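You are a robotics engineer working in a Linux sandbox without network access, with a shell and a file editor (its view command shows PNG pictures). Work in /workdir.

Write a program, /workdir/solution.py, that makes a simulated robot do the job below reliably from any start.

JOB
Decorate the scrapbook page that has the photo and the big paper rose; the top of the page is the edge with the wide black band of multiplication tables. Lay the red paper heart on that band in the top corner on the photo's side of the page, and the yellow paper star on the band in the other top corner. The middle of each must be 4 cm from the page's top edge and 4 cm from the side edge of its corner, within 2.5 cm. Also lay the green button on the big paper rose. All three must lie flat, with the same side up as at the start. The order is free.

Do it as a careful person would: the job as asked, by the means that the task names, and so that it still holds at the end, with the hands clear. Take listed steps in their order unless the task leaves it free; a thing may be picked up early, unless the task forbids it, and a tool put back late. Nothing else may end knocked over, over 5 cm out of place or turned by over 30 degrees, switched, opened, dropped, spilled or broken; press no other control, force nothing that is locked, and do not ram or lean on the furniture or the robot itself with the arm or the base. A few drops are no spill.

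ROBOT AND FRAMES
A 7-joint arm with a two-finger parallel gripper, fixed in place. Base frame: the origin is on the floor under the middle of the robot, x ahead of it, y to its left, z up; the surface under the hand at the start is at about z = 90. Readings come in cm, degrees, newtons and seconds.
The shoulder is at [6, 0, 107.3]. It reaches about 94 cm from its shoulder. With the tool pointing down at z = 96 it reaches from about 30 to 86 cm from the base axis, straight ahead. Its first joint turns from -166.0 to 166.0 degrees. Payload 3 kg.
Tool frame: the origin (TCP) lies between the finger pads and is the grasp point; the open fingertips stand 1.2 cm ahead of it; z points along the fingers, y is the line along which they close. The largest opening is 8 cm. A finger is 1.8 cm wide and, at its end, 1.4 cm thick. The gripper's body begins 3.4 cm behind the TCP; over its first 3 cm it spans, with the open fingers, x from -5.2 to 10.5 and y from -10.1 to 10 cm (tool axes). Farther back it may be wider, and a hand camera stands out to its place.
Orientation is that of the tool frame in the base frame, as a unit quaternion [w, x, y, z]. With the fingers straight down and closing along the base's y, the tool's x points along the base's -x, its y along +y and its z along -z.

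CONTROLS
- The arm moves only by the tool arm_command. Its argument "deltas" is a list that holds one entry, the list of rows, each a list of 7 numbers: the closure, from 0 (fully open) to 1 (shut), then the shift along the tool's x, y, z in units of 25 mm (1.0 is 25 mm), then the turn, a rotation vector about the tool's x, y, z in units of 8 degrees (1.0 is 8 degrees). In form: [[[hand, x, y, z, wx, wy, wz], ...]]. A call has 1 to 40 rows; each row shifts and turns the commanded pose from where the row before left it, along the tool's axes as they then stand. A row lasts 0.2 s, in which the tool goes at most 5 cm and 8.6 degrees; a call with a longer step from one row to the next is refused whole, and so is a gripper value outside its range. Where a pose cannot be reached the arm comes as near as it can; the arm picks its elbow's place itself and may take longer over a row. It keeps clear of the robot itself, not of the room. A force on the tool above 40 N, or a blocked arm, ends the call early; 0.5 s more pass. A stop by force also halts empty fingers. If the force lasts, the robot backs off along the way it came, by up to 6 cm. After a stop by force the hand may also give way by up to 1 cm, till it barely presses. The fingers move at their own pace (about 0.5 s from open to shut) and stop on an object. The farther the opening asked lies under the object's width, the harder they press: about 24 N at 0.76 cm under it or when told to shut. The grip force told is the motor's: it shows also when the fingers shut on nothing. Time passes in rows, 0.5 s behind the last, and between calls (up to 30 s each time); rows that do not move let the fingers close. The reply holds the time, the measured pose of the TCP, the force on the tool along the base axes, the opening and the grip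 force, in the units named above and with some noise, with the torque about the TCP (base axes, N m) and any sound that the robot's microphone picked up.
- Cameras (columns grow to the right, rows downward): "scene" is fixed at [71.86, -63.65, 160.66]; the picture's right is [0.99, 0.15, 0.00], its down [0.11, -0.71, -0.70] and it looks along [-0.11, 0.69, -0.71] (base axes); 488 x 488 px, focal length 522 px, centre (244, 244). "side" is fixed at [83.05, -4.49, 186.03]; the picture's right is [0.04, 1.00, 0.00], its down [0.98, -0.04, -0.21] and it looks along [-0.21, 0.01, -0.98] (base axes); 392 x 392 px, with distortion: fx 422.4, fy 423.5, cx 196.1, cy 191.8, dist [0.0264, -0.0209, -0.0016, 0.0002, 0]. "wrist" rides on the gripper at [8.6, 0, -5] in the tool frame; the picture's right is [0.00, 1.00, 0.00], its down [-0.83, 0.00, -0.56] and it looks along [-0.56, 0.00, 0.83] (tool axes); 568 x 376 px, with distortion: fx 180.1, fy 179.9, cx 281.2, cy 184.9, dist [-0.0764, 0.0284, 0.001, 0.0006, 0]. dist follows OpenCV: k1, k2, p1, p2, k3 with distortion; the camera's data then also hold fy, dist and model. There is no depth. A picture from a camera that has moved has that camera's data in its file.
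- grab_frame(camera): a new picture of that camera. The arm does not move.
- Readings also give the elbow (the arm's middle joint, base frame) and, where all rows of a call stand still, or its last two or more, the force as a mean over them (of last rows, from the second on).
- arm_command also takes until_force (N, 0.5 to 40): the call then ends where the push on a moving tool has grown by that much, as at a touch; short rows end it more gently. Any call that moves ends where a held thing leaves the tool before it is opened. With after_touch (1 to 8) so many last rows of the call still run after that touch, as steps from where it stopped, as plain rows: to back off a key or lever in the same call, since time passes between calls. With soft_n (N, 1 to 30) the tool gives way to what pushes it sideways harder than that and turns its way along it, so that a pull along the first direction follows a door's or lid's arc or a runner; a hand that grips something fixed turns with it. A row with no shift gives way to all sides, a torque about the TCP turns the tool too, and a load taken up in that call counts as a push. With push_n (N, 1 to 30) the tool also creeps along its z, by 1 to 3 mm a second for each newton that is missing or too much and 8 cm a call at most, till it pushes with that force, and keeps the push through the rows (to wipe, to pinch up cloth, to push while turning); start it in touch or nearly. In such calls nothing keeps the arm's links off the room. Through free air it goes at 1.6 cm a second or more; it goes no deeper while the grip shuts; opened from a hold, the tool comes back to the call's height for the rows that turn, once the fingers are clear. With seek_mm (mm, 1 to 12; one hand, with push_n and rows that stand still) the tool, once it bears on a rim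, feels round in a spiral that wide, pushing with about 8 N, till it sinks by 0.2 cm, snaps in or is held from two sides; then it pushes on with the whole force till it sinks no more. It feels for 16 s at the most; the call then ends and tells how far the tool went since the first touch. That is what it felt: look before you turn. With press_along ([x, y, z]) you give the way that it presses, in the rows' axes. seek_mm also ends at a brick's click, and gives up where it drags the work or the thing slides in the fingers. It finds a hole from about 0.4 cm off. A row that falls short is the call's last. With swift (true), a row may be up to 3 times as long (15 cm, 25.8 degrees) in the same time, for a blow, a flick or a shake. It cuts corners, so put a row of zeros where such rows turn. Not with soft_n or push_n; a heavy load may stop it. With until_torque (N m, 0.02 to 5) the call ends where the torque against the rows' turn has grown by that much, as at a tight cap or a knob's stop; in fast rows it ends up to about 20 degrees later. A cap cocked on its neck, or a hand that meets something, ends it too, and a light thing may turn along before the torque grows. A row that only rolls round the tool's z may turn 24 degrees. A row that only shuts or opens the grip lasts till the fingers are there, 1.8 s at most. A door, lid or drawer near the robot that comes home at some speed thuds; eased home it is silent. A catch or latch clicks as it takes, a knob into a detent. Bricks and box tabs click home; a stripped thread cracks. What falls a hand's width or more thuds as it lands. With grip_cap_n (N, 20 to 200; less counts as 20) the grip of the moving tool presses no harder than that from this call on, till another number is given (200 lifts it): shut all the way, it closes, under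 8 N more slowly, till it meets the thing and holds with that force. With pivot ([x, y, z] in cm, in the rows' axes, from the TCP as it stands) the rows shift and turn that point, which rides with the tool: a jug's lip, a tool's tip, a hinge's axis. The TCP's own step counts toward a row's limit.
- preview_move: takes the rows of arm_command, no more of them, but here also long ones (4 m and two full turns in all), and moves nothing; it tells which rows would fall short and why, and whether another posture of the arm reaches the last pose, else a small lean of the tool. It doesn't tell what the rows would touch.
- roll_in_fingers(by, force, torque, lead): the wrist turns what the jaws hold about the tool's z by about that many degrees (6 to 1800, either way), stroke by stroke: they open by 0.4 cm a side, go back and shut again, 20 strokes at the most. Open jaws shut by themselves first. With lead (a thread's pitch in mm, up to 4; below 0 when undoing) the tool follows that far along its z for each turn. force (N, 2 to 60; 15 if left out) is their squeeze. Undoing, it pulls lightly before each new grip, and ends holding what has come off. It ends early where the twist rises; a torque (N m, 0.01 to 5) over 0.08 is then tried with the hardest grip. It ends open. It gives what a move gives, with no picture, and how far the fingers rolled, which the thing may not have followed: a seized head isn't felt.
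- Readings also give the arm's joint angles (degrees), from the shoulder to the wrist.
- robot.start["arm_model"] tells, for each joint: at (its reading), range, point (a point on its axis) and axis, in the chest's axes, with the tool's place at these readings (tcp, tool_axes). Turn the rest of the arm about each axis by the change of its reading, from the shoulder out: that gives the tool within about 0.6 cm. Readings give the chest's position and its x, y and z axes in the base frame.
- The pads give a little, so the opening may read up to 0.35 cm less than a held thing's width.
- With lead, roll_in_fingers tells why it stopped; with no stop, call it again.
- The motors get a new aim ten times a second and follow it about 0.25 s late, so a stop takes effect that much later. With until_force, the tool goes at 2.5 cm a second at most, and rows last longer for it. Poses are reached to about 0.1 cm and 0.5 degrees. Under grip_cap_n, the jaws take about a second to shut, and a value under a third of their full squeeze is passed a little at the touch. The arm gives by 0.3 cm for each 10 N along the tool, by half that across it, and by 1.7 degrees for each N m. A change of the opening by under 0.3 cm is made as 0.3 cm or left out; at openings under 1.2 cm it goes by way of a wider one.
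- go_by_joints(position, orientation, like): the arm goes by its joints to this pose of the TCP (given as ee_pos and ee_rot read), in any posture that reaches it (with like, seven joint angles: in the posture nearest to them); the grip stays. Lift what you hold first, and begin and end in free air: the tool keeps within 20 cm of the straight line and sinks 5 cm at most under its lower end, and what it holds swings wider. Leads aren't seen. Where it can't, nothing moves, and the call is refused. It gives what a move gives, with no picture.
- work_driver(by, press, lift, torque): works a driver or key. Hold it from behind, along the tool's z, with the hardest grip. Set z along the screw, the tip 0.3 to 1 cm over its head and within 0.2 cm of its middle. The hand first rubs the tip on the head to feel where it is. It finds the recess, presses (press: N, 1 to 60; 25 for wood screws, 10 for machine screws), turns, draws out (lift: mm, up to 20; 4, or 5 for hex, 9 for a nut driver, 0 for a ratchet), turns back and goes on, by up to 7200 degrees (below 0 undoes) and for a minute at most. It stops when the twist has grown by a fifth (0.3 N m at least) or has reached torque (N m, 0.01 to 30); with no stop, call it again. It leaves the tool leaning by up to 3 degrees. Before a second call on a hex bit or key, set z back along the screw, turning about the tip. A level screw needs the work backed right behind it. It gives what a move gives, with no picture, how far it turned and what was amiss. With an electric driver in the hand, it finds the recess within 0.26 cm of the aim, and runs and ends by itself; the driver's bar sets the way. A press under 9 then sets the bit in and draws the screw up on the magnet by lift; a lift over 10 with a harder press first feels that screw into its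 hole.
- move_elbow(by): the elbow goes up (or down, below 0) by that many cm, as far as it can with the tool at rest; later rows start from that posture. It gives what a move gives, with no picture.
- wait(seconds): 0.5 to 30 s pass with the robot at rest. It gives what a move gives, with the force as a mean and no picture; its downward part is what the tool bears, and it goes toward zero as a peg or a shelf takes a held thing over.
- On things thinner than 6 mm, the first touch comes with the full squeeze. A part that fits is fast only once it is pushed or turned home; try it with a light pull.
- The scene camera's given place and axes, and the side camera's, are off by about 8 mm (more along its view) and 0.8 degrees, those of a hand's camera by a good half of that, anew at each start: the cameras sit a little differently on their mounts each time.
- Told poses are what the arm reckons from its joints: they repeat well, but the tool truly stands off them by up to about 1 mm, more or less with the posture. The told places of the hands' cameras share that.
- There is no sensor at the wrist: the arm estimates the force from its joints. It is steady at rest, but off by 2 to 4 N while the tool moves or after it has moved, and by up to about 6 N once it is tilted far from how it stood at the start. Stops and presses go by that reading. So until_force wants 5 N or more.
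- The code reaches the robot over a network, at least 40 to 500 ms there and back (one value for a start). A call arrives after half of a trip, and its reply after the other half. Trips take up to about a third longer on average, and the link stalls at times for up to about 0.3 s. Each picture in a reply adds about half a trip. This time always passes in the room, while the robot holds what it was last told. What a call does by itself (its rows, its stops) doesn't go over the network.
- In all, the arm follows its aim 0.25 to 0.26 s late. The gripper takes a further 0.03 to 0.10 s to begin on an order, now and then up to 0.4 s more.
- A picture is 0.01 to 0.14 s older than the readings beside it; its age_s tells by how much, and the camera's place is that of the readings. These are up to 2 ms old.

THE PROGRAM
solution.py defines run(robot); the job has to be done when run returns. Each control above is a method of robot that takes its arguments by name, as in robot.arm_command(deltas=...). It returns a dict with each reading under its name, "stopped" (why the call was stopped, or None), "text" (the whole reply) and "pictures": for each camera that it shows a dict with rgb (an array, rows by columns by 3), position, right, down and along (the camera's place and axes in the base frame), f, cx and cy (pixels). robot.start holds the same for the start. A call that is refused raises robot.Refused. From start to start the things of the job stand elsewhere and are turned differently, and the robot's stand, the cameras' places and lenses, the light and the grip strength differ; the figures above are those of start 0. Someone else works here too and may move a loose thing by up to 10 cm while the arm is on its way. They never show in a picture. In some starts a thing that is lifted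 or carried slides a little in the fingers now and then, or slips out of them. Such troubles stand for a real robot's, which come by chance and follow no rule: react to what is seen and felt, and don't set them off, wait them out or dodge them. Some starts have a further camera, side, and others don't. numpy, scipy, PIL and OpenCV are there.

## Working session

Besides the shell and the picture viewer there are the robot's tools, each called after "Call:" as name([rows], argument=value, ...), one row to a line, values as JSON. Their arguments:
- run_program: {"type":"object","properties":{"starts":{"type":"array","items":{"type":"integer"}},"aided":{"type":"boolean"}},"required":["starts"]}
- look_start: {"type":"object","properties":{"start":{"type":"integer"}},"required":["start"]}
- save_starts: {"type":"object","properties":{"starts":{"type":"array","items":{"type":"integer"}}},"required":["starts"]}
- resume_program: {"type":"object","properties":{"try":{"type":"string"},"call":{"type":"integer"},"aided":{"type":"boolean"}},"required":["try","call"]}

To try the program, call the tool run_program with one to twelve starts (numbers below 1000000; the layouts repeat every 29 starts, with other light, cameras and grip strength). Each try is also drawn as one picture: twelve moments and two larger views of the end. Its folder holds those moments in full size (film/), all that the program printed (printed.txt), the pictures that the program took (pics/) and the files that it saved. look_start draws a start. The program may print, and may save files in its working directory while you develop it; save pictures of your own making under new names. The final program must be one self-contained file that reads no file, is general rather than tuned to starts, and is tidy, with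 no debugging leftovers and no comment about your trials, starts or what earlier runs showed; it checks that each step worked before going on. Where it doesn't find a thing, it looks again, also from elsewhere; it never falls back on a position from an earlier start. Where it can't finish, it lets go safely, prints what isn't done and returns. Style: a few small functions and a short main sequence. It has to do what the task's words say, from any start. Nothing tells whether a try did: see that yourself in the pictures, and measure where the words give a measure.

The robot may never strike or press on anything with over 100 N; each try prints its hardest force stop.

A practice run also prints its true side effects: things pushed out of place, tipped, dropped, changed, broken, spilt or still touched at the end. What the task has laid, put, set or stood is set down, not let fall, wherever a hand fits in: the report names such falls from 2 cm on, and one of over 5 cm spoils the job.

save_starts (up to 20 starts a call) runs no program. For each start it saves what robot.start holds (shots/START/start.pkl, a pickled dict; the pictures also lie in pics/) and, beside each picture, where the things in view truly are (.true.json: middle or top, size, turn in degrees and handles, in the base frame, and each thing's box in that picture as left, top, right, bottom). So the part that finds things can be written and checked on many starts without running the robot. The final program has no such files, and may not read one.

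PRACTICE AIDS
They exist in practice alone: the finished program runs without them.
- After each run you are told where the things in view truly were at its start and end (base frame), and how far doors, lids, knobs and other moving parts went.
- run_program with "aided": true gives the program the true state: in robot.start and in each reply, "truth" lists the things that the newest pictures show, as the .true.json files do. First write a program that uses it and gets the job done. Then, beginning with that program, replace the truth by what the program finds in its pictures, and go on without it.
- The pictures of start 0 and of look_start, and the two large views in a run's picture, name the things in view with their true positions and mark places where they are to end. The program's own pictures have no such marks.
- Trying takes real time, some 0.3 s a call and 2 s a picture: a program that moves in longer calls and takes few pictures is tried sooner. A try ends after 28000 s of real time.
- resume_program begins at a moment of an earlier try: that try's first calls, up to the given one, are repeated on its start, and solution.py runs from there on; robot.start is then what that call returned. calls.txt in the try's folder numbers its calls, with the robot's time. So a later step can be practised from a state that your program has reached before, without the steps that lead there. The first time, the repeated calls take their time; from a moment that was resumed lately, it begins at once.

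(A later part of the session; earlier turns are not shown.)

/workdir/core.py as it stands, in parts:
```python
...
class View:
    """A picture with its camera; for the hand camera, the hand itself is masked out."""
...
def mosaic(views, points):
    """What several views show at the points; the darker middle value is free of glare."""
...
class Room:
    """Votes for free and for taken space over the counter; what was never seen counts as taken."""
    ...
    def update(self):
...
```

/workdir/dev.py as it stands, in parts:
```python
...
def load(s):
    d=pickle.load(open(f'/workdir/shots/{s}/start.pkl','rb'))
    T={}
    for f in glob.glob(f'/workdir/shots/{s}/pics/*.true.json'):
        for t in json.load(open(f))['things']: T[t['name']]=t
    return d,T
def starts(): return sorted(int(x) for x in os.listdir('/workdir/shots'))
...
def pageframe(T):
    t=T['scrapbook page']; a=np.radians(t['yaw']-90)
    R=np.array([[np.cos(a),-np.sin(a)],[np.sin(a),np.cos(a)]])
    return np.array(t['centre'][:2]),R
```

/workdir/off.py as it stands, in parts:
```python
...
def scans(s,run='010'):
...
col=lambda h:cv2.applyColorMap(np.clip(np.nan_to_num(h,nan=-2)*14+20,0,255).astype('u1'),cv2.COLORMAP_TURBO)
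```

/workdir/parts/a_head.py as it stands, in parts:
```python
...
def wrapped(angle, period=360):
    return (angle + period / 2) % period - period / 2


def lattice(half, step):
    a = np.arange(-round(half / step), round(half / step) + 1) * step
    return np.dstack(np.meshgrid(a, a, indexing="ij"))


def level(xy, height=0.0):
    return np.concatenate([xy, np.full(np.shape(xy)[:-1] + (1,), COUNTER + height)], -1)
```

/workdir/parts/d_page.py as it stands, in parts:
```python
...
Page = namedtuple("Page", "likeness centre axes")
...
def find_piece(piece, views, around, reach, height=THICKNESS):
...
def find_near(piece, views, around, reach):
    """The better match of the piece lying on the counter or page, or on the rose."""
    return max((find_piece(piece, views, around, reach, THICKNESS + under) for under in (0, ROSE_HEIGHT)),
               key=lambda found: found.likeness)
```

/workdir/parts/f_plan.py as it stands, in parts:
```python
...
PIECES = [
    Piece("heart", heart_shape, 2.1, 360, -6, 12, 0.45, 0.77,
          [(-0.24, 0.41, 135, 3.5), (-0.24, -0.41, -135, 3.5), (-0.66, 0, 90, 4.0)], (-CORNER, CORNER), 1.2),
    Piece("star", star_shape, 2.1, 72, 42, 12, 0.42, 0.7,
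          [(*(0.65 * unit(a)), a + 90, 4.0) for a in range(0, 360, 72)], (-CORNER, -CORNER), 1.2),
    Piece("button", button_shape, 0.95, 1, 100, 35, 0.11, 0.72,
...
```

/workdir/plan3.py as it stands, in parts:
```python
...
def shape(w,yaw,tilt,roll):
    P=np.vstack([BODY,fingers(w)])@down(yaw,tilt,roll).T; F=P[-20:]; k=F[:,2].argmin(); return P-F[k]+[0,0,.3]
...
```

```bash
cd /workdir && cat dbg.py; cat off.py; cat mk.sh; cat sumlog.sh; cat dev.py; ls runs/014_start19 runs/014_start19/film; ls
```

```text
# ======== debug tail
import pickle as _pk, time as _tm
_OUT=open('log.txt','w'); _T={}; _S=[]; _N=[0]
def _log(*x): print(*x,file=_OUT,flush=True)
np.set_printoptions(precision=2,suppress=True,linewidth=200)
def _tr(n):
    t=_T.get({'heart':'paper heart','star':'paper star'}.get(n,n))
    if not t: return None
    q=np.array(t['centre'][:2]); return q-.2*unit(t['yaw']+90) if n=='star' else q
def _pf(p):
    g=_SV[0].page; return np.r_[(p[:2]-g.centre)@g.axes,*([p[2]-90,p[3]-bearing(g.axes[:,0]),p[4]] if len(p)>2 else [])]
class _Proxy:
    def __init__(s,r): s._r=r
    def __getattr__(s,n):
        _N[0]+=n=='preview_move'
        if _N[0]>600 or len(_S)>18: raise RuntimeError('debug cap')
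        return getattr(s._r,n)
    def grab_frame(s,**k):
        r=s._r.grab_frame(**k); _T.update({t['name']:t for t in r.get('truth') or []}); return r
    def arm_command(s,**k):
        r=s._r.arm_command(**k); d=k.pop('deltas')[0]
        if r['ee_pos'][2]<105 or r['stopped'] or r['elbow'][2]<118: _log('     cmd',len(d),k,r['t'],r['ee_pos'],'w',r['gripper_width'],r['gripper_force'],'F',r['ft_force'],'elb',r['elbow'][2],(r['stopped'] or '')[:70])
        return r
_SV=[None]
_scan=Survey.scan
def scan(s,c):
    _SV[0]=s; v=_scan(s,c); _log('scan',c,_pf(c) if s.page else '',len(v or []),'t',s.arm.reading['t'],'cpu',round(_tm.process_time())); _S.append((c,v and [dict(vars(x),clear=np.packbits(x.clear)) for x in v])); return v
Survey.scan=scan
_fp=find_piece
def find_piece(p,v,a,r,h=.3):
    f=_fp(p,v,a,r,h); t=_tr(p.name); _log('  find',p.name,len(v),r,h,round(f.likeness,2),_pf(f.centre),round(f.angle),'err','' if t is None else f.centre-t); return f
_fg=find_page
def find_page(v,a,r):
    f=_fg(v,a,r); _log('  page',len(v),round(f.likeness,2),f.centre,round(bearing(f.axes[:,0]),1),round(np.linalg.det(f.axes))); return f
_tf=transfer
def transfer(arm,hold,route):
    _log('  TRANSFER',_pf(hold.pose),hold.width,'clr',round(_SV[0].room.clearance(hand_points(hold.pose,hold.opening)),2),'route',*map(_pf,route),arm.reading['joint angles'])
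    r=_tf(arm,hold,route); _log('  ->',r); return r
_td=Arm.touch_down
def touch_down(s,p):
    r=_td(s,p); _log('   touch',r,s.pose()-p); return r
Arm.touch_down=touch_down
_run=run
def run(robot):
    try: _run(_Proxy(robot))
    finally:
        s=_SV[0]; _pk.dump((_S[-3:],s.room and (s.room.corner,s.room.top),s.page and tuple(s.page)),open('dump.pkl','wb'))
import time,pickle,glob,os
from dev import *
exec(''.join(open(f).read() for f in sorted(glob.glob('parts/[a-w]_*.py'))))
def scans(s,run='010'):
    S=pickle.load(open(f'runs/{run}_start{s}/scans.pkl','rb'))
    V={n:[View(p,r) for p,r in rec] for n,c,rec,T in S}; T=S[-1][3]
    f=f'runs/{run}_start{s}/cal.npy'
    if not os.path.exists(f): np.save(f,calibrate(V['page'],S[0][1]))
    e=np.load(f)
    for vs in V.values():
        for v in vs: v.mount(e)
    return V,T,e
col=lambda h:cv2.applyColorMap(np.clip(np.nan_to_num(h,nan=-2)*14+20,0,255).astype('u1'),cv2.COLORMAP_TURBO)
cat parts/[a-w]_*.py > core.py
if [ "$1" = final ]; then cp core.py solution.py; else cat core.py dbg.py > solution.py; fi
python -m pyflakes core.py 2>/dev/null; python -c "import ast;ast.parse(open('solution.py').read())"; wc -l core.py
for d in "$@"; do echo "== $d"; grep -v "cmd .*elb [0-9.]* $\|as much as was ask\|find .* \(36\|40\) 0.3\|touch True\|-> None\|^  page 1" $d/log.txt | sed 's/ \[[-0-9., ]*,[-0-9., ]*\]$//; s/  */ /g' | cut -c1-200; done
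import json,sys,glob,pickle,os,cv2,numpy as np
def load(s):
    d=pickle.load(open(f'/workdir/shots/{s}/start.pkl','rb'))
    T={}
    for f in glob.glob(f'/workdir/shots/{s}/pics/*.true.json'):
        for t in json.load(open(f))['things']: T[t['name']]=t
    return d,T
def starts(): return sorted(int(x) for x in os.listdir('/workdir/shots'))
def project(p,P):
    P=np.asarray(P,float)-p['position']
    x,y,z=P@p['right'],P@p['down'],P@p['along']
    ok=z>1; z=np.where(ok,z,1)
    x,y=x/z,y/z
    if p.get('dist') is not None:
        k1,k2,p1,p2,k3=p['dist']; r=x*x+y*y
        g=1+k1*r+k2*r*r+k3*r**3
        x,y=x*g+2*p1*x*y+p2*(r+2*x*x),y*g+p1*(r+2*y*y)+2*p2*x*y
    return np.where(ok,p['f']*x+p['cx'],-9),np.where(ok,p.get('fy',p['f'])*y+p['cy'],-9)
def pageframe(T):
    t=T['scrapbook page']; a=np.radians(t['yaw']-90)
    R=np.array([[np.cos(a),-np.sin(a)],[np.sin(a),np.cos(a)]])
    return np.array(t['centre'][:2]),R
runs/014_start19:
calls.txt
dump.pkl
film
film.png
log.txt
pics
printed.txt
solution.py

runs/014_start19/film:
00_0s.png
01_19s.png
02_48s.png
03_88s.png
04_120s.png
05_153s.png
06_195s.png
07_259s.png
08_322s.png
09_448s.png
10_559s.png
11_693s.png
Hroom.npy
core.py
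dbg.py
dev.py
lib.py
log.txt
m.png
m0.png
m1.png
m19.png
m2.png
m3.png
m6.png
mk.sh
off.py
parts
pics
plan0.py
plan1.py
plan2.py
plan3.py
plan4.py
runs
shots
solution.py
start0
sumlog.sh
t1.py
t10.py
t2.py
t3.py
t4.py
t5.py
t6.py
t7.py
t8.py
t9.py
tr.py
vis.py
```

```bash
cd /workdir && sh sumlog.sh runs/014_start11; sh sumlog.sh runs/014_start18
```

```text
== runs/014_start11
scan [50.27 56.45] 9 t 34.4 cpu 4
 page 9 0.82 [56.63 63.63] 45.0 1
scan [43.63 19.28] [-40.57 -22.14] 9 t 71.1 cpu 24
 find heart 9 6 0.3 0.94 [-40.68 -21.94] 145 err [0.11 0.04]
 find heart 9 6 0.8999999999999999 0.94 [-40.66 -21.9 ] 145 err [0.1 0.09]
 find heart 1 3 0.3 0.98 [-40.72 -21.97] 145 err [ 0.1 -0.01]
 TRANSFER [-40.54 -22.55 1.2 100.08 0. ] 4.0 clr 2.4 route [-40.54 -22.55 3.9 100.08 0. ] [-23.08 -13.86 3.9 100.08 0. ] [-11.03 10.5 3.9 100.08 0. ]
 cmd 40 {'until_force': 12} 109.5 [46.63, 47.93, 93.82] w 3.12 0.0 F [-0.4, -3.0, 0.5] elb 133.2 stopped in row 32: the held thing left the tool; the commanded pose is
 -> it slipped
scan [46.1 48.3] [-18.29 -3.38] 9 t 137.1 cpu 32
 find heart 9 6 0.3 0.93 [-18.76 -4.68] 148 err [ 0.08 -0.05]
 find heart 9 6 0.8999999999999999 0.96 [-18.77 -4.65] 147 err [ 0.06 -0.04]
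 find heart 1 3 0.3 0.98 [-18.76 -4.61] 148 err [ 0.03 -0.01]
 TRANSFER [-18.32 -4.8 1.2 57.18 0. ] 3.5 clr 2.4 route [-18.32 -4.8 2.6 57.18 0. ] [-14.96 3.25 2.6 57.18 0. ] [-10.7 11. 2.6 57.18 0. ]
scan [30.55 62.11] [-19.5 17.39] 9 t 209.5 cpu 40
 find star 9 6 0.3 0.92 [-19.48 17.46] 65 err [ 0.04 -0.01]
 find star 9 6 0.8999999999999999 0.95 [-19.48 17.41] 65 err [ 0.07 -0.05]
 find star 1 3 0.3 0.99 [-19.52 17.49] 65 err [-0.01 -0.02]
 TRANSFER [-19.84 16.87 1.2 56.37 0. ] 4.0 clr 2.4 route [-19.84 16.87 2.6 56.37 0. ] [-15.32 3.13 2.6 56.37 0. ] [-11.51 -11.69 2.6 56.37 0. ]
 cmd 31 {'until_force': 12} 249.1 [47.85, 52.42, 92.54] w 2.89 0.1 F [-1.8, 2.6, 0.2] elb 130.11 stopped in row 21: the held thing left the tool; the commanded pose is
 -> it slipped
scan [47.71 53.08] [-13.77 -1.14] 9 t 274.8 cpu 48
 find star 9 6 0.3 0.9 [-14.13 0.27] 12 err [ 0.02 -0.03]
 find star 9 6 0.8999999999999999 0.95 [-14.13 0.33] 13 err [-0.02 0.01]
 find star 1 3 0.3 0.91 [-14.06 0.33] 11 err [0.03 0.06]
 TRANSFER [-14.78 0.28 1.2 4.31 0. ] 4.0 clr 2.4 route [-14.78 0.28 2.6 4.31 0. ] [-12.64 -5.41 2.6 4.31 0. ] [-11.8 -11.2 2.6 4.31 0. ]
scan [18.56 47.69] [-38.18 15.67] 9 t 334.6 cpu 56
 find button 9 6 0.3 0.98 [-38.26 15.78] 2 err [0.03 0. ]
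 find button 9 6 0.8999999999999999 0.88 [-38.19 15.76] 4 err [0.09 0.04]
 find button 1 3 0.3 0.0 [-42.49 15.78] 0 err [-2.96 -2.99]
scan [18.43 47.7 ] [-38.26 15.78] 9 t 374.8 cpu 65
 find button 9 6 0.3 0.98 [-38.26 15.81] 0 err [0.01 0.02]
 find button 9 6 0.8999999999999999 0.83 [-38.23 15.82] -23 err [0.02 0.05]
 find button 1 3 0.3 0.0 [-42.49 15.81] 0 err [-2.98 -2.97]
 TRANSFER [-32.97 18.05 1.57 -80.04 5. ] None clr 0.38 route [-32.97 18.05 1.57 -80.04 5. ] [-19.93 20.11 1.57 -80.04 5. ]
scan [26.32 58.15] [-25.3 17.58] 9 t 436.3 cpu 75
 find button 9 6 0.3 0.92 [-25.34 17.54] 1 err [ 0.02 -0.01]
 find button 9 6 0.8999999999999999 0.93 [-25.37 17.46] 1 err [ 0.05 -0.09]
 find button 1 3 0.3 0.91 [-25.31 17.52] 5 err [ 0.06 -0. ]
 TRANSFER [-25.37 17.46 1.2 165.56 0. ] 1.9 clr 2.39 route [-25.37 17.46 2.6 165.56 0. ] [-14.33 8.1 2.6 165.56 0. ] [ -3.3 -1.25 2.6 165.56 0. ]
scan [50.98 57.97] [-8. -0.] 9 t 528.7 cpu 83
 page 9 0.77 [56.54 63.69] 45.0 1
 find heart 9 2 0.3 0.91 [-11.15 11.04] 145 err [ 0.05 -0.08]
 find heart 9 2 0.8999999999999999 0.93 [-11.18 10.87] 145 err [ 0.15 -0.23]
 find star 9 2 0.3 0.92 [-11.1 -11.27] 11 err [0.02 0.02]
 find star 9 2 0.8999999999999999 0.95 [-10.98 -11.09] 11 err [-0.03 0.23]
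 find button 9 2 0.3 0.52 [-3.08 -1.62] 2 err [ 0.2 -0.04]
 find button 9 2 0.8999999999999999 0.57 [-3.22 -1.47] 4 err [-0. -0.03]
== runs/014_start18
scan [46.05 47.7 ] 9 t 32.8 cpu 4
 page 9 0.82 [53.14 53.06] 45.1 1
scan [42.92 35.51] [-19.64 -5.17] 9 t 63.6 cpu 20
 find heart 9 6 0.3 0.98 [-19.69 -5.17] 184 err [-0.01 0.07]
 find heart 9 6 0.8999999999999999 0.87 [-19.73 -5.14] 185 err [-0.06 0.07]
 find heart 1 3 0.3 0.21 [-22.08 -3.56] 290 err [ 2.87 -2.28]
scan [42.89 35.47] [-19.69 -5.17] 9 t 108.3 cpu 28
 find heart 9 6 0.3 0.18 [-20.82 2.76] 358 err [2.07 2.17]
 find heart 9 6 0.8999999999999999 0.17 [-20.8 2.81] 111 err [2.06 2.22]
scan [34.54 38.14] [-23.7 2.62] 9 t 136.1 cpu 36
 find heart 9 6 0.3 0.98 [-23.72 2.65] 170 err [0.11 0.05]
 find heart 9 6 0.8999999999999999 0.85 [-23.69 2.64] 173 err [0.14 0.05]
 find heart 1 3 0.3 0.98 [-23.78 2.62] 171 err [ 0.08 -0.02]
 TRANSFER [-23.91 2.22 1.2 170.35 0. ] 3.5 clr 2.4 route [-23.91 2.22 2.6 170.35 0. ] [-17.43 6.9 2.6 170.35 0. ] [-11.35 10.72 2.6 170.35 0. ]
scan [23.69 39.35] [-30.51 11.16] 9 t 201.4 cpu 45
 find star 9 6 0.3 0.99 [-30.57 11.22] 37 err [-0.03 0.07]
 find star 9 6 0.8999999999999999 0.84 [-30.59 11.25] 37 err [-0.07 0.07]
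 find star 1 3 0.3 0.99 [-30.66 11.19] 36 err [-0.08 -0.02]
 TRANSFER [-30.08 11.15 1.47 171.52 -25. ] 4.0 clr 0.59 route [-30.08 11.15 1.97 171.52 -25. ] [-25.42 7.37 1.97 171.52 -25. ]
scan [29.56 39.94] [-25.94 7.42] 9 t 265.3 cpu 53
 find star 9 6 0.3 0.99 [-25.88 7.42] 37 err [0.07 0. ]
 find star 9 6 0.8999999999999999 0.84 [-25.85 7.4 ] 35 err [0.11 0.01]
 find star 1 3 0.3 1.0 [-25.93 7.4 ] 36 err [ 0.04 -0.04]
 TRANSFER [-25.24 7.33 1.2 171.55 0. ] 4.0 clr 2.27 route [-25.24 7.33 2.6 171.55 0. ] [-18.52 -1.86 2.6 171.55 0. ] [-10.51 -11.25 2.6 171.55 0. ]
scan [30. 59.63] [-11.69 21.02] 9 t 346.8 cpu 61
 find button 9 6 0.3 0.97 [-11.62 21.08] 2 err [0.01 0.03]
 find button 9 6 0.8999999999999999 0.79 [-11.56 21.1 ] 42 err [0.04 0.08]
 find button 1 3 0.3 0.44 [-11.73 21.09] 0 err [-0.08 -0.05]
scan [30.01 59.73] [-11.62 21.08] 9 t 389.9 cpu 69
 find button 9 6 0.3 0.97 [-11.64 21.04] 17 err [ 0.03 -0.02]
 find button 9 6 0.8999999999999999 0.66 [-11.63 21.01] 0 err [ 0.05 -0.03]
 find button 1 3 0.3 0.04 [-11.75 21.11] 0 err [-0.1 -0.04]
 TRANSFER [-11.64 21.04 1.2 61.89 0. ] 1.9 clr 2.4 route [-11.64 21.04 2.6 61.89 0. ] [-7.47 9.89 2.6 61.89 0. ] [-3.3 -1.25 2.6 61.89 0. ]
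scan [47.49 47.4 ] [-8. -0.] 9 t 457.1 cpu 78
 page 9 0.78 [53.17 52.89] 45.4 1
 find heart 9 2 0.3 0.95 [-11.09 11.16] 173 err [ 0.04 -0.06]
 find heart 9 2 0.8999999999999999 0.89 [-11. 11.01] 172 err [ 0.21 -0.1 ]
 find star 9 2 0.3 0.98 [-11.01 -10.89] 37 err [0.04 0.03]
 find star 9 2 0.8999999999999999 0.86 [-10.92 -10.69] 35 err [-0.03 0.23]
 find button 9 2 0.3 0.62 [-3.26 -1.1 ] 3 err [0.07 0. ]
 find button 9 2 0.8999999999999999 0.67 [-3.4 -1.06] 5 err [-0.06 -0.07]
```

View /workdir/runs/014_start19/film.png

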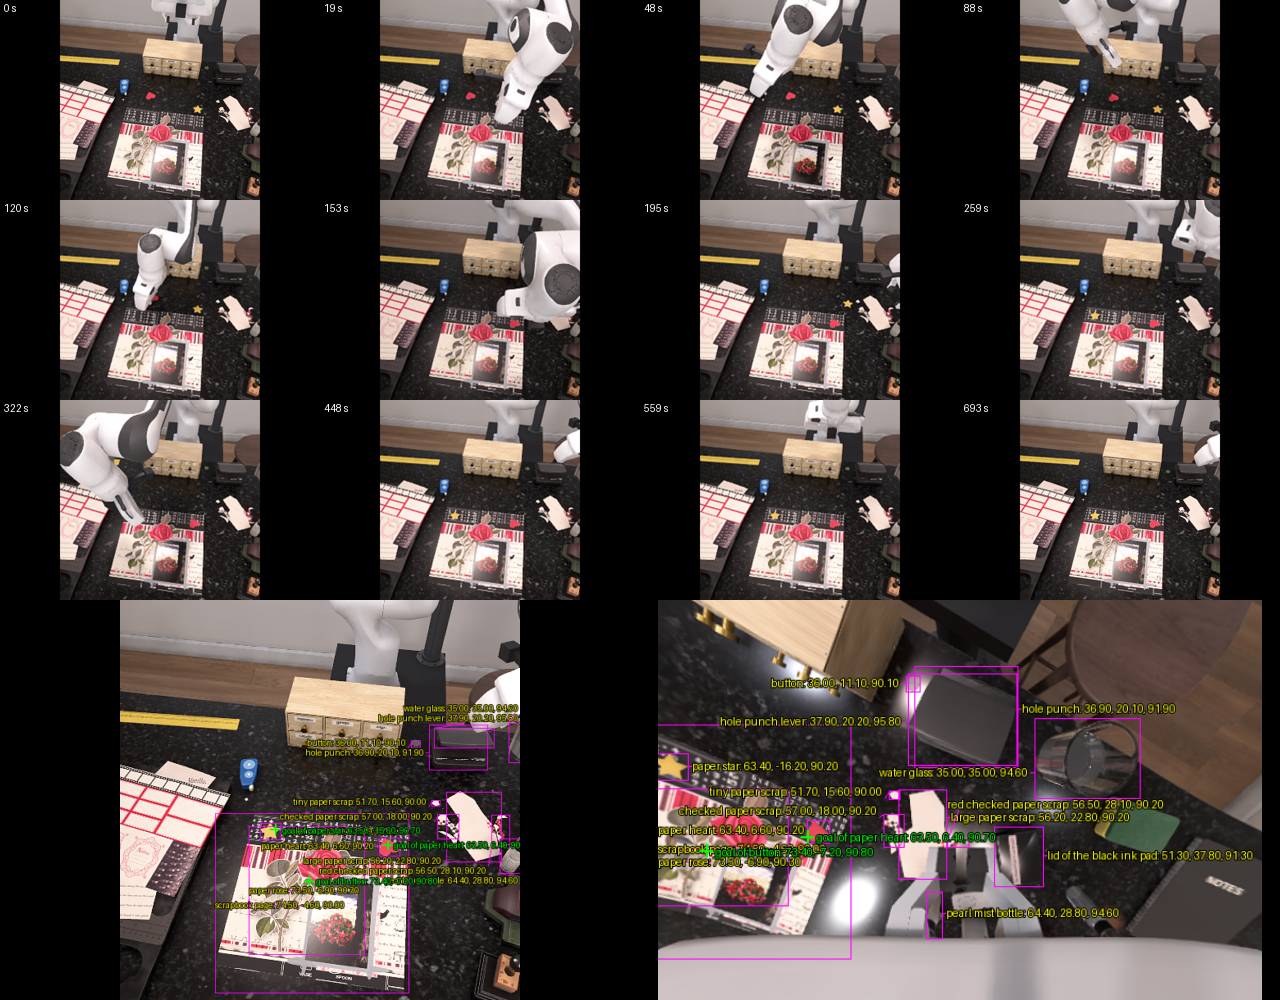

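```bash
cd /workdir && cat runs/014_start19/printed.txt; grep -n "" runs/014_start19/calls.txt | sed -n '1,10p'; wc -l runs/014_start19/calls.txt; ls runs/014_start19/pics | wc -l; grep -A12 "TRANSFER" runs/014_start19/log.txt | grep -v "find\|scan" | tail -60 | cut -c1-220
```

```text
Moving the heart: it slipped.
Moving the star: it isn't seen where it lay.
No clear way to move the button yet.
No clear way to move the button yet.
No clear way to move the button yet.
Moving the button: it isn't seen where it lay.
Moving the button: the hand met something on the way down.
Traceback (most recent call last):
  File "solution.py", line 96, in reaches
    return "every row is in reach" in self.robot.preview_move(deltas=[self.rows(targets, 15, 40)])["text"]
                                      ^^^^^^^^^^^^^^^^^^^^^^^
  File "solution.py", line 757, in __getattr__
    if _N[0]>600 or len(_S)>18: raise RuntimeError('debug cap')
                                ^^^^^^^^^^^^^^^^^^^^^^^^^^^^^^^
RuntimeError: debug cap

During handling of the above exception, another exception occurred:

Traceback (most recent call last):
  File "solution.py", line 786, in run
    try: _run(_Proxy(robot))
         ~~~~^^^^^^^^^^^^^^^
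  File "solution.py", line 735, in run
    bring(arm, survey, piece)
    ~~~~~^^^^^^^^^^^^^^^^^^^^
  File "solution.py", line 703, in bring
    way, hold, route = next((plan for plan in plans if plan[0]), [None] * 3)
                       ~~~~^^^^^^^^^^^^^^^^^^^^^^^^^^^^^^^^^^^^^^^^^^^^^^^^^
  File "solution.py", line 703, in <genexpr>
    way, hold, route = next((plan for plan in plans if plan[0]), [None] * 3)
                                              ^^^^^
  File "solution.py", line 701, in <genexpr>
    plans = ((arm.way_over(hold.pose, *route), hold, route)
              ~~~~~~~~~~~~^^^^^^^^^^^^^^^^^^^
  File "solution.py", line 105, in way_over
    return next((way for way in ([over], [*drawn_in, over]) if self.reaches(*way, *targets)), None)
  File "solution.py", line 105, in <genexpr>
    return next((way for way in ([over], [*drawn_in, over]) if self.reaches(*way, *targets)), None)
                                                               ~~~~~~~~~~~~^^^^^^^^^^^^^^^^
  File "solution.py", line 97, in reaches
    except self.robot.Refused:
           ^^^^^^^^^^^^^^^^^^
  File "solution.py", line 757, in __getattr__
    if _N[0]>600 or len(_S)>18: raise RuntimeError('debug cap')
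                                ^^^^^^^^^^^^^^^^^^^^^^^^^^^^^^^
RuntimeError: debug cap
1:1 0.8 s arm_command
2:2 0.8 s grab_frame
3:3 6.1 s arm_command
4:4 6.2 s preview_move
5:5 10.0 s arm_command
6:6 10.0 s grab_frame
7:7 10.1 s preview_move
8:8 12.3 s arm_command
9:9 12.4 s grab_frame
10:10 12.5 s preview_move
635 runs/014_start19/calls.txt
370
  TRANSFER [-20.84  -5.82   1.2   72.42   0.  ] 3.5 clr 2.4 route [-20.84  -5.82   2.6   72.42   0.  ] [-16.2    2.79   2.6   72.42   0.  ] [-10.75  10.9    2.6   72.42   0.  ] [-15.7, -1.3, 3.0, 136.1, 0.2, 45.5, -85.2]
     cmd 5 {'until_force': 7} 116.3 [54.22, -10.68, 92.23] w 4.7 0.0 F [0.2, -0.4, 0.5] elb 138.19 
     cmd 12 {'until_force': 6} 118.9 [54.21, -10.71, 91.25] w 4.7 0.0 F [-0.7, 1.0, 1.2] elb 138.01 stopped in row 10: the force on the tool changed by as much as was ask
   touch True [ 0.04 -0.02  0.05  0.   -0.14]
     cmd 2 {'grip_cap_n': 20} 120.5 [54.21, -10.72, 91.25] w 3.42 18.5 F [-0.3, 0.7, 0.2] elb 138.01 
     cmd 4 {} 121.8 [54.21, -10.7, 92.6] w 3.42 19.5 F [-1.6, -0.1, 0.4] elb 138.3 
     cmd 20 {'until_force': 12} 130.2 [64.24, 6.06, 92.55] w 3.42 19.5 F [0.4, -0.9, 0.3] elb 135.09 
     cmd 1 {'until_force': 7} 131.0 [64.26, 6.04, 92.24] w 3.42 19.6 F [-0.2, 0.1, 0.8] elb 134.9 
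     cmd 12 {'until_force': 6} 133.6 [64.24, 6.07, 91.3] w 3.42 19.2 F [-0.9, -0.4, 1.5] elb 134.7 stopped in row 10: the force on the tool changed by as much as was ask
   touch True [ 0.    0.01  0.1  -0.    0.02]
     cmd 2 {'grip_cap_n': 20} 134.8 [64.24, 6.07, 91.31] w 4.7 0.0 F [-0.6, -0.3, 1.0] elb 134.7 
  -> None
--
  TRANSFER [-21.47  15.99   1.2   69.41   0.  ] 4.0 clr 2.4 route [-21.47  15.99   2.6   69.41   0.  ] [-16.2    2.72   2.6   69.41   0.  ] [-11.38 -11.76   2.6   69.41   0.  ] [7.4, -2.1, 5.7, 137.0, 0.4, 45.1, -56.6]
     cmd 6 {'until_force': 7} 205.5 [53.58, 11.06, 92.17] w 5.22 0.0 F [-1.0, -0.2, 1.1] elb 138.31 
     cmd 12 {'until_force': 6} 208.3 [53.58, 11.06, 91.23] w 5.22 0.1 F [-0.8, -0.2, 0.3] elb 138.09 stopped in row 10: the force on the tool changed by as much as was ask
   touch True [ 0.04 -0.05  0.03  0.05  0.22]
     cmd 2 {'grip_cap_n': 20} 209.8 [53.57, 11.06, 91.23] w 3.87 18.9 F [-0.7, -0.2, -0.5] elb 138.09 
     cmd 4 {} 211.2 [53.54, 11.18, 92.55] w 3.87 19.2 F [-0.4, -1.4, -1.1] elb 138.42 
     cmd 31 {'until_force': 12} 223.6 [63.59, -16.74, 92.4] w 3.78 18.5 F [-0.8, -0.5, 0.8] elb 134.39 
     cmd 1 {'until_force': 7} 224.3 [63.57, -16.74, 92.32] w 3.78 19.2 F [0.5, -0.5, 1.2] elb 134.39 
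     cmd 13 {'until_force': 6} 226.7 [63.58, -16.68, 91.31] w 3.74 18.8 F [-2.6, -0.1, 2.2] elb 134.11 stopped in row 9: the force on the tool changed by as much as was aske
   touch True [-0.01  0.06  0.11  0.    0.  ]
     cmd 2 {'grip_cap_n': 20} 227.8 [63.58, -16.68, 91.31] w 5.15 0.0 F [-2.2, 0.1, 1.8] elb 134.11 
  -> None
--
  TRANSFER [-46.63  16.87   1.69  74.99  15.  ] None clr 0.57 route [-46.63  16.87   1.69  74.99  15.  ] [-46.11  17.17   1.69  74.99  15.  ] [19.9, -43.3, 16.4, 169.5, 0.8, 63.5, -44.5]
     cmd 6 {'until_force': 7} 411.4 [28.4, 11.95, 92.7] w 8.0 0.1 F [0.7, 0.1, 2.3] elb 137.6 
     cmd 12 {'until_force': 6} 414.0 [28.43, 11.96, 91.67] w 8.0 0.1 F [-2.3, -0.1, 5.0] elb 138.1 stopped in row 10: the force on the tool changed by as much as was ask
   touch True [ 0.05 -0.03 -0.02  0.06  0.1 ]
     cmd 5 {'until_force': 18} 415.6 [28.84, 12.36, 91.52] w 7.97 0.0 F [-5.2, -1.2, 9.1] elb 138.29 
  -> None
     cmd 4 {'until_force': 10} 455.2 [28.67, 12.25, 97.63] w 8.0 0.1 F [-0.7, -0.5, 1.6] elb 135.21 
--
  TRANSFER [-45.93  18.3    1.5   74.99   0.  ] None clr 0.59 route [-45.93  18.3    1.5   74.99   0.  ] [-45.41  18.     1.5   74.99   0.  ] [8.7, -51.2, 26.7, 173.6, 24.5, 56.8, -62.8]
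     cmd 6 {'until_force': 7} 496.6 [29.11, 13.42, 96.19] w 8.0 0.0 F [-0.9, 1.0, 0.4] elb 131.79 
   touch False [ 0.04 -0.    4.69  0.14  0.34]
  -> the hand met something on the way down
     cmd 4 {'until_force': 10} 540.9 [28.81, 12.23, 97.7] w 8.0 0.2 F [-1.1, -0.3, 2.7] elb 134.81 
  TRANSFER [-46.24  17.09   1.64  74.99  10.  ] None clr 0.49 route [-46.24  17.09   1.64  74.99  10.  ] [-45.75  18.19   1.64  74.99  10.  ] [14.0, -45.9, 20.9, 170.6, 8.9, 60.8, -51.6]
     cmd 6 {'until_force': 7} 544.0 [28.82, 12.24, 92.64] w 8.0 0.1 F [-2.0, 0.1, 1.1] elb 134.51 
     cmd 12 {'until_force': 6} 546.9 [28.79, 12.21, 92.34] w 8.0 0.1 F [-1.1, -0.7, 0.8] elb 134.71 
   touch True [ 0.02 -0.    0.7   0.23  0.23]
     cmd 7 {'until_force': 18} 548.9 [29.32, 13.31, 92.21] w 8.0 0.1 F [-0.2, 0.1, 0.6] elb 135.41 
  -> None
     cmd 4 {'until_force': 10} 588.0 [29.14, 13.26, 97.8] w 7.94 0.1 F [-1.1, 0.5, 2.4] elb 135.5 
  TRANSFER [-45.89  18.2    1.69  64.99  15.  ] None clr 0.31 route [-45.89  18.2    1.69  64.99  15.  ] [-44.69  18.33   1.69  64.99  15.  ] [6.0, -42.2, 30.9, 165.8, 12.5, 65.0, -44.1]
     cmd 6 {'until_force': 7} 590.9 [29.1, 13.35, 92.64] w 7.94 0.0 F [-0.7, 0.0, 1.8] elb 137.29 
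     cmd 11 {'until_force': 6} 593.4 [29.1, 13.39, 91.65] w 7.94 0.1 F [-0.7, -0.3, 4.5] elb 137.59 stopped in row 9: the force on the tool changed by as much as was aske
   touch True [-0.02  0.07 -0.04 -0.17  0.07]
     cmd 7 {'until_force': 18} 595.3 [30.26, 13.43, 91.53] w 7.9 0.1 F [-7.3, 0.3, 12.7] elb 138.09 
  -> None
  page 9 0.8 [74.58 -4.59] 0.9 1
--
  TRANSFER [-44.    18.58   1.69  64.11  15.  ] None clr 0.29 route [-44.    18.58   1.69  64.11  15.  ] [-43.42  18.75   1.69  64.11  15.  ] [14.5, -37.0, 20.5, 164.6, 3.9, 63.0, -37.4]
     cmd 6 {'until_force': 7} 665.1 [30.39, 13.31, 92.66] w 7.97 0.1 F [-0.5, 2.0, 1.5] elb 138.68 
     cmd 12 {'until_force': 6} 667.9 [30.31, 13.31, 91.66] w 7.97 0.2 F [-1.2, 0.3, 1.8] elb 138.9 stopped in row 10: the force on the tool changed by as much as was ask
   touch True [ 0.01  0.01 -0.03 -0.08 -0.09]
     cmd 5 {'until_force': 18} 669.5 [30.87, 13.46, 91.53] w 7.94 0.1 F [-7.4, -1.1, 11.4] elb 138.99 
  -> None
```

```bash
cd /workdir && cat > t11.py <<'E'
from off import *
for s in starts():
    d,T=load(s); c,R=pageframe(T)
    out=[]
    for n in ('paper heart','paper star','button'):
        t=T.get(n)
        out.append('%s %s r%.0f'%(n[-6:],np.round((np.array(t['centre'][:2])-c)@R,1),np.hypot(*t['centre'][:2])) if t else n+' -')
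    print(s,'robot',np.round(-c@R,0),' | '.join(out))
d,T=load(19); c,R=pageframe(T)
for n,t in T.items(): print(n,np.round((np.array(t['centre'][:2])-c)@R,1),t['centre'][2],t.get('size'),t['yaw'])
S,(corner,top),page=pickle.load(open('runs/014_start19/dump.pkl','rb'))
g=np.dstack(np.meshgrid(np.arange(-60,-20,.05),np.arange(-5,45,.05),indexing='ij'))
xy=c+g@R.T
cells=(xy-corner)/.3
h=ndimage.map_coordinates(top.astype(float),np.moveaxis(cells,-1,0),order=0)*.3
im=col(h)
for X in range(-60,-20,5): cv2.line(im,(0,(X+60)*20),(999,(X+60)*20),(255,255,255),1); cv2.putText(im,str(X),(0,(X+60)*20+14),0,.5,(255,255,255))
for Y in range(-5,45,5): cv2.line(im,((Y+5)*20,0),((Y+5)*20,799),(255,255,255),1); cv2.putText(im,str(Y),((Y+5)*20+2,790),0,.5,(255,255,255))
cv2.imwrite('m.png',im)
np.set_printoptions(linewidth=250,precision=1,suppress=True)
print(h[(60-47)*20:(60-30)*20:20,(10+5)*20:(32+5)*20:20])
E
python t11.py
```

```text
0 robot [-80.   5.]  heart [-17.6 -11.5] r65 | r star [-23.3   3.8] r57 | button [-29.   19.6] r53
1 robot [-80.  -0.]  heart [-37.  -20.9] r48 | r star [-24.1   4.3] r56 | button [-7.2 19.1] r75
2 robot [-80.   5.]  heart [-18.3  -9.2] r63 | r star [-20.   12.1] r60 | button [-22.7 -10. ] r59
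3 robot [-80.  -0.]  heart [-28.   -5.2] r52 | r star [-20.4   5.6] r60 | button [-24.7   5.9] r56
4 robot [-85.  -0.]  heart [-24.3  -1.8] r61 | r star [-29.2  -8.6] r56 | button [-1.2 17.2] r86
5 robot [-80.  -0.]  heart [-10. -17.] r72 | r star [-22.2   1.8] r58 | button [-31.6  13.9] r50
6 robot [-80.  -0.]  heart [-42.4 -15.6] r41 | r star [-18.9   8.6] r62 | button [-21.8  -6.7] r59
7 robot [-85.  -5.]  heart [-43.8 -18.9] r44 | r star [-18.2  -1.1] r67 | button [-27.3   5.8] r59
8 robot [-80.  -0.]  heart [-27.   10.9] r54 | r star [-27.6  -4.1] r53 | button [-22.6   3.5] r58
9 robot [-85.  -0.]  heart [-43.8 -16.5] r44 | r star [-25.7   2.7] r59 | button [-23.7  -5.4] r62
10 robot [-75.  -0.]  heart [-20.7  -4.5] r54 | r star [-27.4  13.9] r49 | button [-25.    6.2] r50
11 robot [-85.  -5.]  heart [-40.7 -21.9] r47 | r star [-19.7  17.5] r69 | button [-38.3  15.8] r51
12 robot [-85.  -0.]  heart [-18.5   2.5] r67 | r star [-23.1  14.6] r64 | button [-15.7  19. ] r72
13 robot [-80.   5.]  heart [-27.3   2. ] r53 | r star [-32.3 -19.2] r53 | button [-22.1  -5.5] r59
14 robot [-75.   5.]  heart [-24.5   6.9] r51 | r star [-25.5  -9.4] r52 | button [-21.1  10. ] r54
15 robot [-75.  -5.]  heart [-27.4 -26.7] r52 | r star [-17.2  -1.6] r58 | button [-9.1 18.2] r70
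16 robot [-85.   0.]  heart [-29.7 -27.8] r62 | r star [-29.9  -2.2] r55 | button [-19.3   8.8] r66
17 robot [-80.  -5.]  heart [-32.2 -20.5] r50 | r star [-27.8 -10.7] r52 | button [-6.9 22.7] r78
18 robot [-75.  -0.]  heart [-19.6  -5.3] r56 | r star [-30.3  11. ] r46 | button [-11.5  21. ] r67
19 robot [-75.   5.]  heart [-22.1  -7. ] r54 | r star [-18.2  12.7] r57 | button [-41.2  15.5] r35
paper heart [-22.1  -7. ] 90.1 [3.7, 4.0, 0.3] -153.0
scrapbook page [0. 0.] 90.0 [30.5, 30.2, 0.1] 90.0
paper star [-18.2  12.7] 90.1 [4.0, 3.8, 0.3] 89.0
button [-41.2  15.5] 90.1 [1.9, 1.9, 0.3] 132.0
paper rose [-1.1 -2.1] 90.3 [18.9, 25.8, 0.5] 90.0Traceback (most recent call last):
  File "/workdir/t11.py", line 10, in <module>
    for n,t in T.items(): print(n,np.round((np.array(t['centre'][:2])-c)@R,1),t['centre'][2],t.get('size'),t['yaw'])
                                                                                                           ~^^^^^^^
KeyError: 'yaw'
```

View /workdir/m.png

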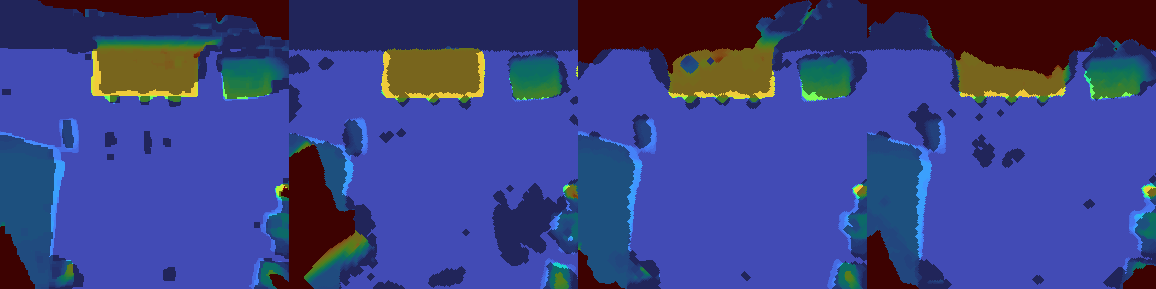

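```bash
cd /workdir && sed -i "s/t\['yaw'\])$/t.get('yaw'))/" t11.py && python t11.py | tail -n +21
```

```text
paper heart [-22.1  -7. ] 90.1 [3.7, 4.0, 0.3] -153.0
scrapbook page [0. 0.] 90.0 [30.5, 30.2, 0.1] 90.0
paper star [-18.2  12.7] 90.1 [4.0, 3.8, 0.3] 89.0
button [-41.2  15.5] 90.1 [1.9, 1.9, 0.3] 132.0
paper rose [-1.1 -2.1] 90.3 [18.9, 25.8, 0.5] 90.0
gems drawer [-39.   0.] 97.0 None None
tags drawer [-39.    7.9] 97.0 None None
trim chest [-39.6   0. ] 95.2 [24.0, 11.0, 10.4] 90.0
buttons drawer [-39.   -7.8] 97.0 None None
spares drawer [-39.   0.] 92.0 None None
scraps drawer [-39.    7.9] 92.0 None None
studs drawer [-39.   -7.8] 92.0 None None
hole punch lever [-37.5  25.1] 95.8 None None
hole punch [-38.5  25. ] 91.9 [11.5, 10.5, 3.8] 95.0
tiny paper scrap [-23.3  20.6] 90.0 [1.6, 1.4, 0.0] 90.0
tape runner [-24.1 -18.2] 90.8 [8.0, 3.7, 1.7] 12.0
[[ 0.   0.   0.   0.   0.   0.   0.   0.   0.   0.   0.   0.   0.   0.   0.   0.   0.   0.   0.   0.   0.   0. ]
 [ 9.3  9.3  0.   0.   0.   0.   0.   0.   0.   0.   0.   0.   0.   0.   0.   0.   0.   0.   0.   0.   0.   0. ]
 [10.2 10.2 10.2  0.   0.   0.   0.   0.   0.   0.   0.   0.   0.   0.   0.   0.   0.   0.   0.   0.   0.   0. ]
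 [10.2 10.2 10.2  0.   0.   0.   0.   0.   0.   0.   0.   0.   0.   0.   0.   0.   0.6  0.9  0.9  0.9  0.   0. ]
 [10.2 10.2 10.2  0.   0.   0.   0.   0.   0.   0.6  1.5  1.5  1.5  1.5  3.   3.   3.3  3.3  3.6  3.6  3.   0. ]
 [10.2 10.2 10.2  0.   0.   0.   0.   0.   0.   0.   3.3  3.6  3.6  3.6  3.9  3.9  3.9  3.9  3.9  4.2  3.9  3.3]
 [10.2 10.2 10.2  0.   0.   0.   0.   0.   0.   0.   3.9  3.9  4.2  4.2  4.2  4.2  4.2  4.2  4.2  4.2  4.5  3.9]
 [10.2 10.2 10.2  0.   0.   0.   0.   0.   0.   0.   4.5  4.2  4.2  4.2  4.2  4.2  4.2  4.2  4.2  4.2  5.1  4.5]
 [10.2 10.2 10.2  0.   0.   0.   0.   0.   0.   0.   5.1  4.5  4.2  4.2  4.2  4.2  4.2  4.5  4.5  4.5  5.7  5.1]
 [10.2 10.2 10.2  0.   0.   0.   0.   0.   0.   0.   5.4  4.8  4.2  4.2  4.2  4.2  4.8  4.8  4.8  5.1  6.   5.7]
 [10.2 10.2 10.2  0.   0.   0.   0.   0.   0.   0.   1.2  5.1  4.8  4.8  4.8  5.7  5.7  5.7  6.   6.   6.6  6. ]
 [10.2 10.2 10.2  0.   0.   0.   0.   0.   0.   0.   1.2  5.7  5.1  5.1  6.   6.   6.   6.3  6.6  6.6  6.6  6.3]
 [10.2 10.2 10.2  0.   0.   0.   0.   0.   0.   0.   0.9  6.3  6.3  6.6  6.6  6.6  6.6  6.6  6.9  6.6  6.9  6.6]
 [ 9.6  9.6  9.6  0.   0.   0.   0.   0.   0.   0.   0.9  6.9  6.9  6.9  6.9  6.9  6.9  6.9  6.9  6.6  6.   6. ]
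 [ 0.   0.   0.   0.   0.   0.   0.   0.   0.   0.   0.   0.9  6.3  6.3  0.   0.   0.   0.   0.   0.   0.   0. ]
 [ 0.   0.   0.   0.   0.   0.   0.   0.   0.   0.   0.   0.   0.   0.   0.   0.   0.   0.   0.   0.   0.   0. ]
 [ 0.   0.   0.   0.   0.   0.   0.   0.   0.   0.   0.   0.   0.   0.   0.   0.   0.   0.   0.   0.   0.   0. ]]
```

View /workdir/m.png

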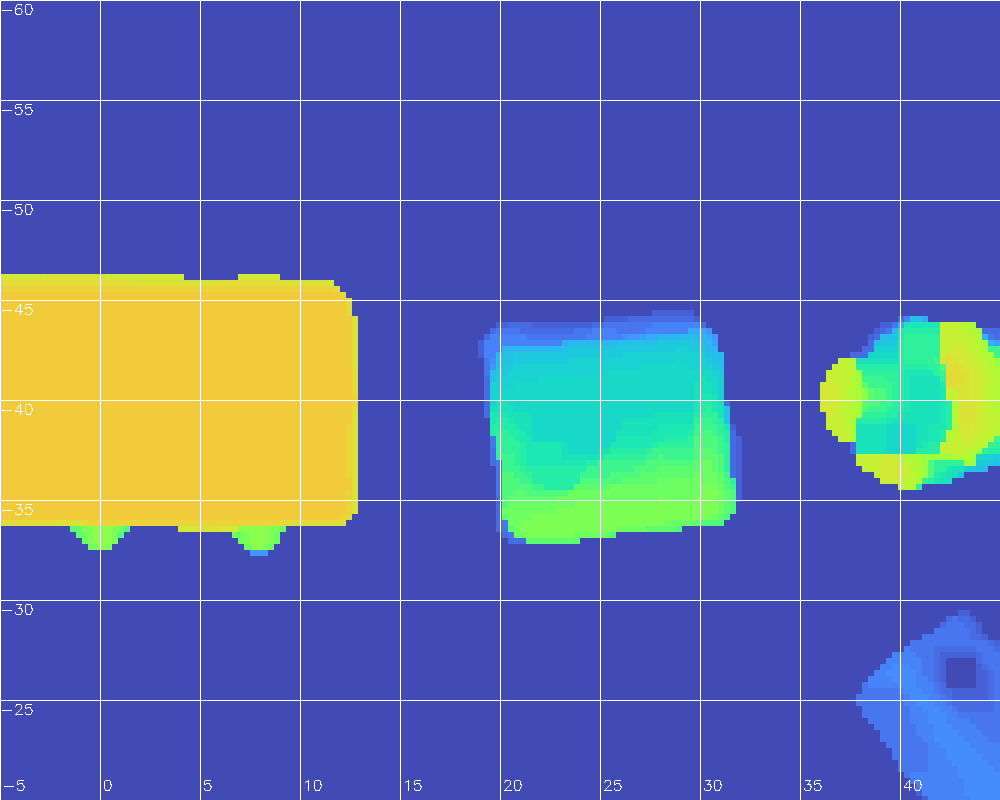

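```bash
cd /workdir && cat >> off.py <<'E'
def dumped(run):
    S,room,page=pickle.load(open(f'runs/{run}/dump.pkl','rb'))
    out=[]
    for c,vs in S:
        V=[]
        for d in vs or []:
            v=View.__new__(View); v.__dict__.update(d); v.clear=np.unpackbits(d['clear'])[:v.rgb.shape[0]*v.rgb.shape[1]].reshape(v.rgb.shape[:2]); V.append(v)
        out.append((c,V))
    return out,room,Page(*page)
def room_from(corner,top):
    r=Room.__new__(Room); r.corner=corner; r.top=top
    r.distance=np.full((r.LAYERS[-1]+10,)+top.shape,r.ROOMY,np.float32)
    for k in r.LAYERS[2:]:
        outside,inside=(cv2.distanceTransform(np.uint8(part),cv2.DIST_L2,cv2.DIST_MASK_PRECISE) for part in (top<k,top>=k))
        aside=r.CELL*np.where(top<k,outside-.5,.5-inside)
        for up in range(8):
            away=np.hypot(np.maximum(aside,0),up*r.CELL) if up else aside
            r.distance[k+up]=np.minimum(r.distance[k+up],away)
    r.distance[:3]=r.distance[3]
    return r
E
cat > t12.py <<'E'
from off import *
ims=[]
for run in ('014_start11','014_start18'):
    S,room,page=dumped(run); V=S[-1][1]
    g=page.centre+(np.array([-3.3,-1.25])+lattice(5,.04))@page.axes.T
    row=[mosaic(V,level(g,.9))]
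    for v in V[3:6]: row.append(mosaic([v],level(g,.9)))
    p=PIECES[2]
    colours=row[0].astype(np.float32)/255
    hue,s,val=np.moveaxis(cv2.cvtColor(colours,cv2.COLOR_RGB2HSV),2,0)
    off_=abs(wrapped(hue-p.hue))/p.hue_range
    f=np.clip(3-2*off_,0,1)*np.clip(1.6*s*val/p.chroma-.4,0,1)
    row.append(np.dstack([np.uint8(f*255)]*3))
    print(row[0][125,100:150:4])
    ims.append(np.hstack(row))
cv2.imwrite('m.png',np.vstack(ims)[...,::-1])
E
python t12.py
```

```text
[[151 135 109]
 [142 144 112]
 [137 151 112]
 [135 151 110]
 [124 132  99]
 [126 133  99]
 [131 139 105]
 [131 140 105]
 [130 138 103]
 [136 136 102]
 [148 125  99]
 [169  97  85]
 [186  76  82]]
[[203 110 127]
 [181 111 118]
 [160 126 118]
 [136 135 118]
 [124 140 117]
 [120 139 116]
 [117 132 112]
 [115 136 111]
 [119 141 115]
 [120 138 117]
 [122 141 117]
 [124 140 119]
 [132 133 115]]
```

View /workdir/m.png

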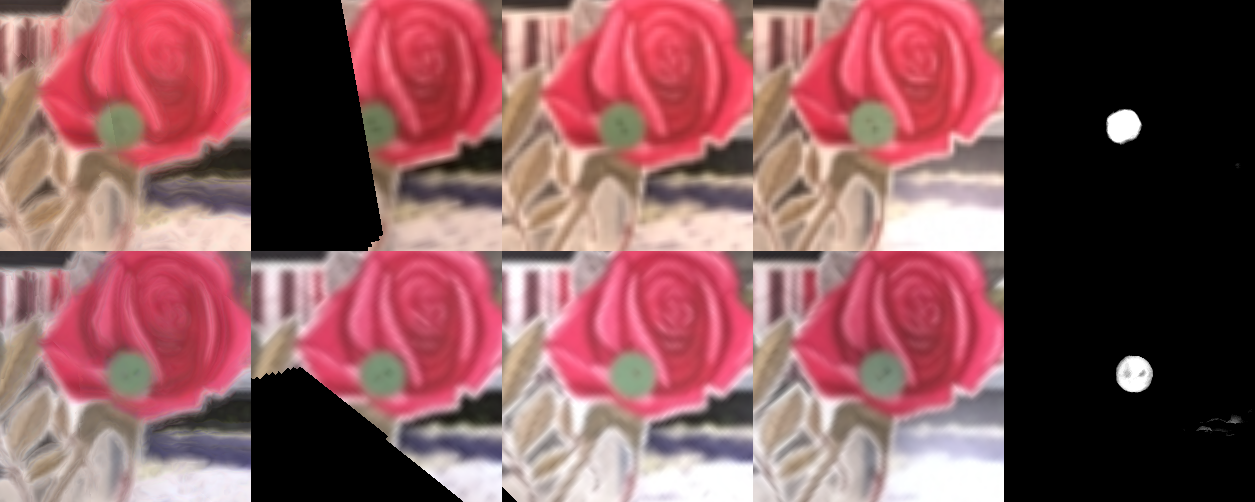

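```bash
cd /workdir && cat > t13.py <<'E'
from off import *
D={run:dumped(run) for run in ('014_start11','014_start18','014_start19')}
SC={s:scans(s) for s in (16,11,18,14)}
for r in (.95,.87,.82,.77):
    p=PIECES[2]._replace(shape=lambda xy:np.linalg.norm(xy,axis=-1)<r)
    out=[]
    for run in ('014_start11','014_start18'):
        S,room,page=D[run]; V=S[-1][1]
        out.append(round(find_near(p,V,page.centre+page.axes@(-3.3,-1.25),2).likeness,2))
        out.append(('false',round(find_piece(p,V,page.centre+page.axes@(4,35.6),6).likeness,2)))
        out.append(('ctr',round(find_near(p,S[-2][1],S[-2][0],6).likeness,2)))
    S,room,page=D['014_start19']
    out.append(('ctr',round(find_near(p,S[-1][1],S[-1][0],6).likeness,2)))
    for s,(V,T,e) in SC.items():
        c,R=pageframe(load(s)[1]); b=np.array(load(s)[1]['button']['centre'][:2])
        f=find_piece(p,V['page'],c,36)
        out.append((s,round(f.likeness,2),round(np.linalg.norm(f.centre-b),1),round(find_piece(p,V['page'],c+R@(4,35.6),6).likeness,2)))
    print(r,[tuple(float(y) if not isinstance(y,str) else y for y in x) if isinstance(x,tuple) else float(x) for x in out])
E
python t13.py
```

```text
0.95 [0.57, ('false', 0.6), ('ctr', 0.93), 0.67, ('false', 0.46), ('ctr', 0.97), ('ctr', 0.97), (16.0, 0.93, 0.0, 0.56), (11.0, 0.6, 46.6, 0.6), (18.0, 0.98, 0.1, 0.27), (14.0, 0.95, 0.2, 0.44)]
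0.87 [0.76, ('false', 0.62), ('ctr', 0.96), 0.85, ('false', 0.46), ('ctr', 0.96), ('ctr', 0.96), (16.0, 0.8, 0.0, 0.55), (11.0, 0.6, 52.6, 0.6), (18.0, 0.96, 0.1, 0.27), (14.0, 0.82, 0.2, 0.42)]
0.82 [0.86, ('false', 0.63), ('ctr', 0.94), 0.93, ('false', 0.46), ('ctr', 0.92), ('ctr', 0.95), (16.0, 0.68, 0.0, 0.54), (11.0, 0.62, 52.6, 0.58), (18.0, 0.9, 0.1, 0.28), (14.0, 0.71, 0.2, 0.42)]
0.77 [0.94, ('false', 0.63), ('ctr', 0.9), 0.98, ('false', 0.44), ('ctr', 0.96), ('ctr', 0.97), (16.0, 0.57, 0.0, 0.53), (11.0, 0.63, 52.7, 0.57), (18.0, 0.83, 0.1, 0.3), (14.0, 0.6, 0.2, 0.43)]
```

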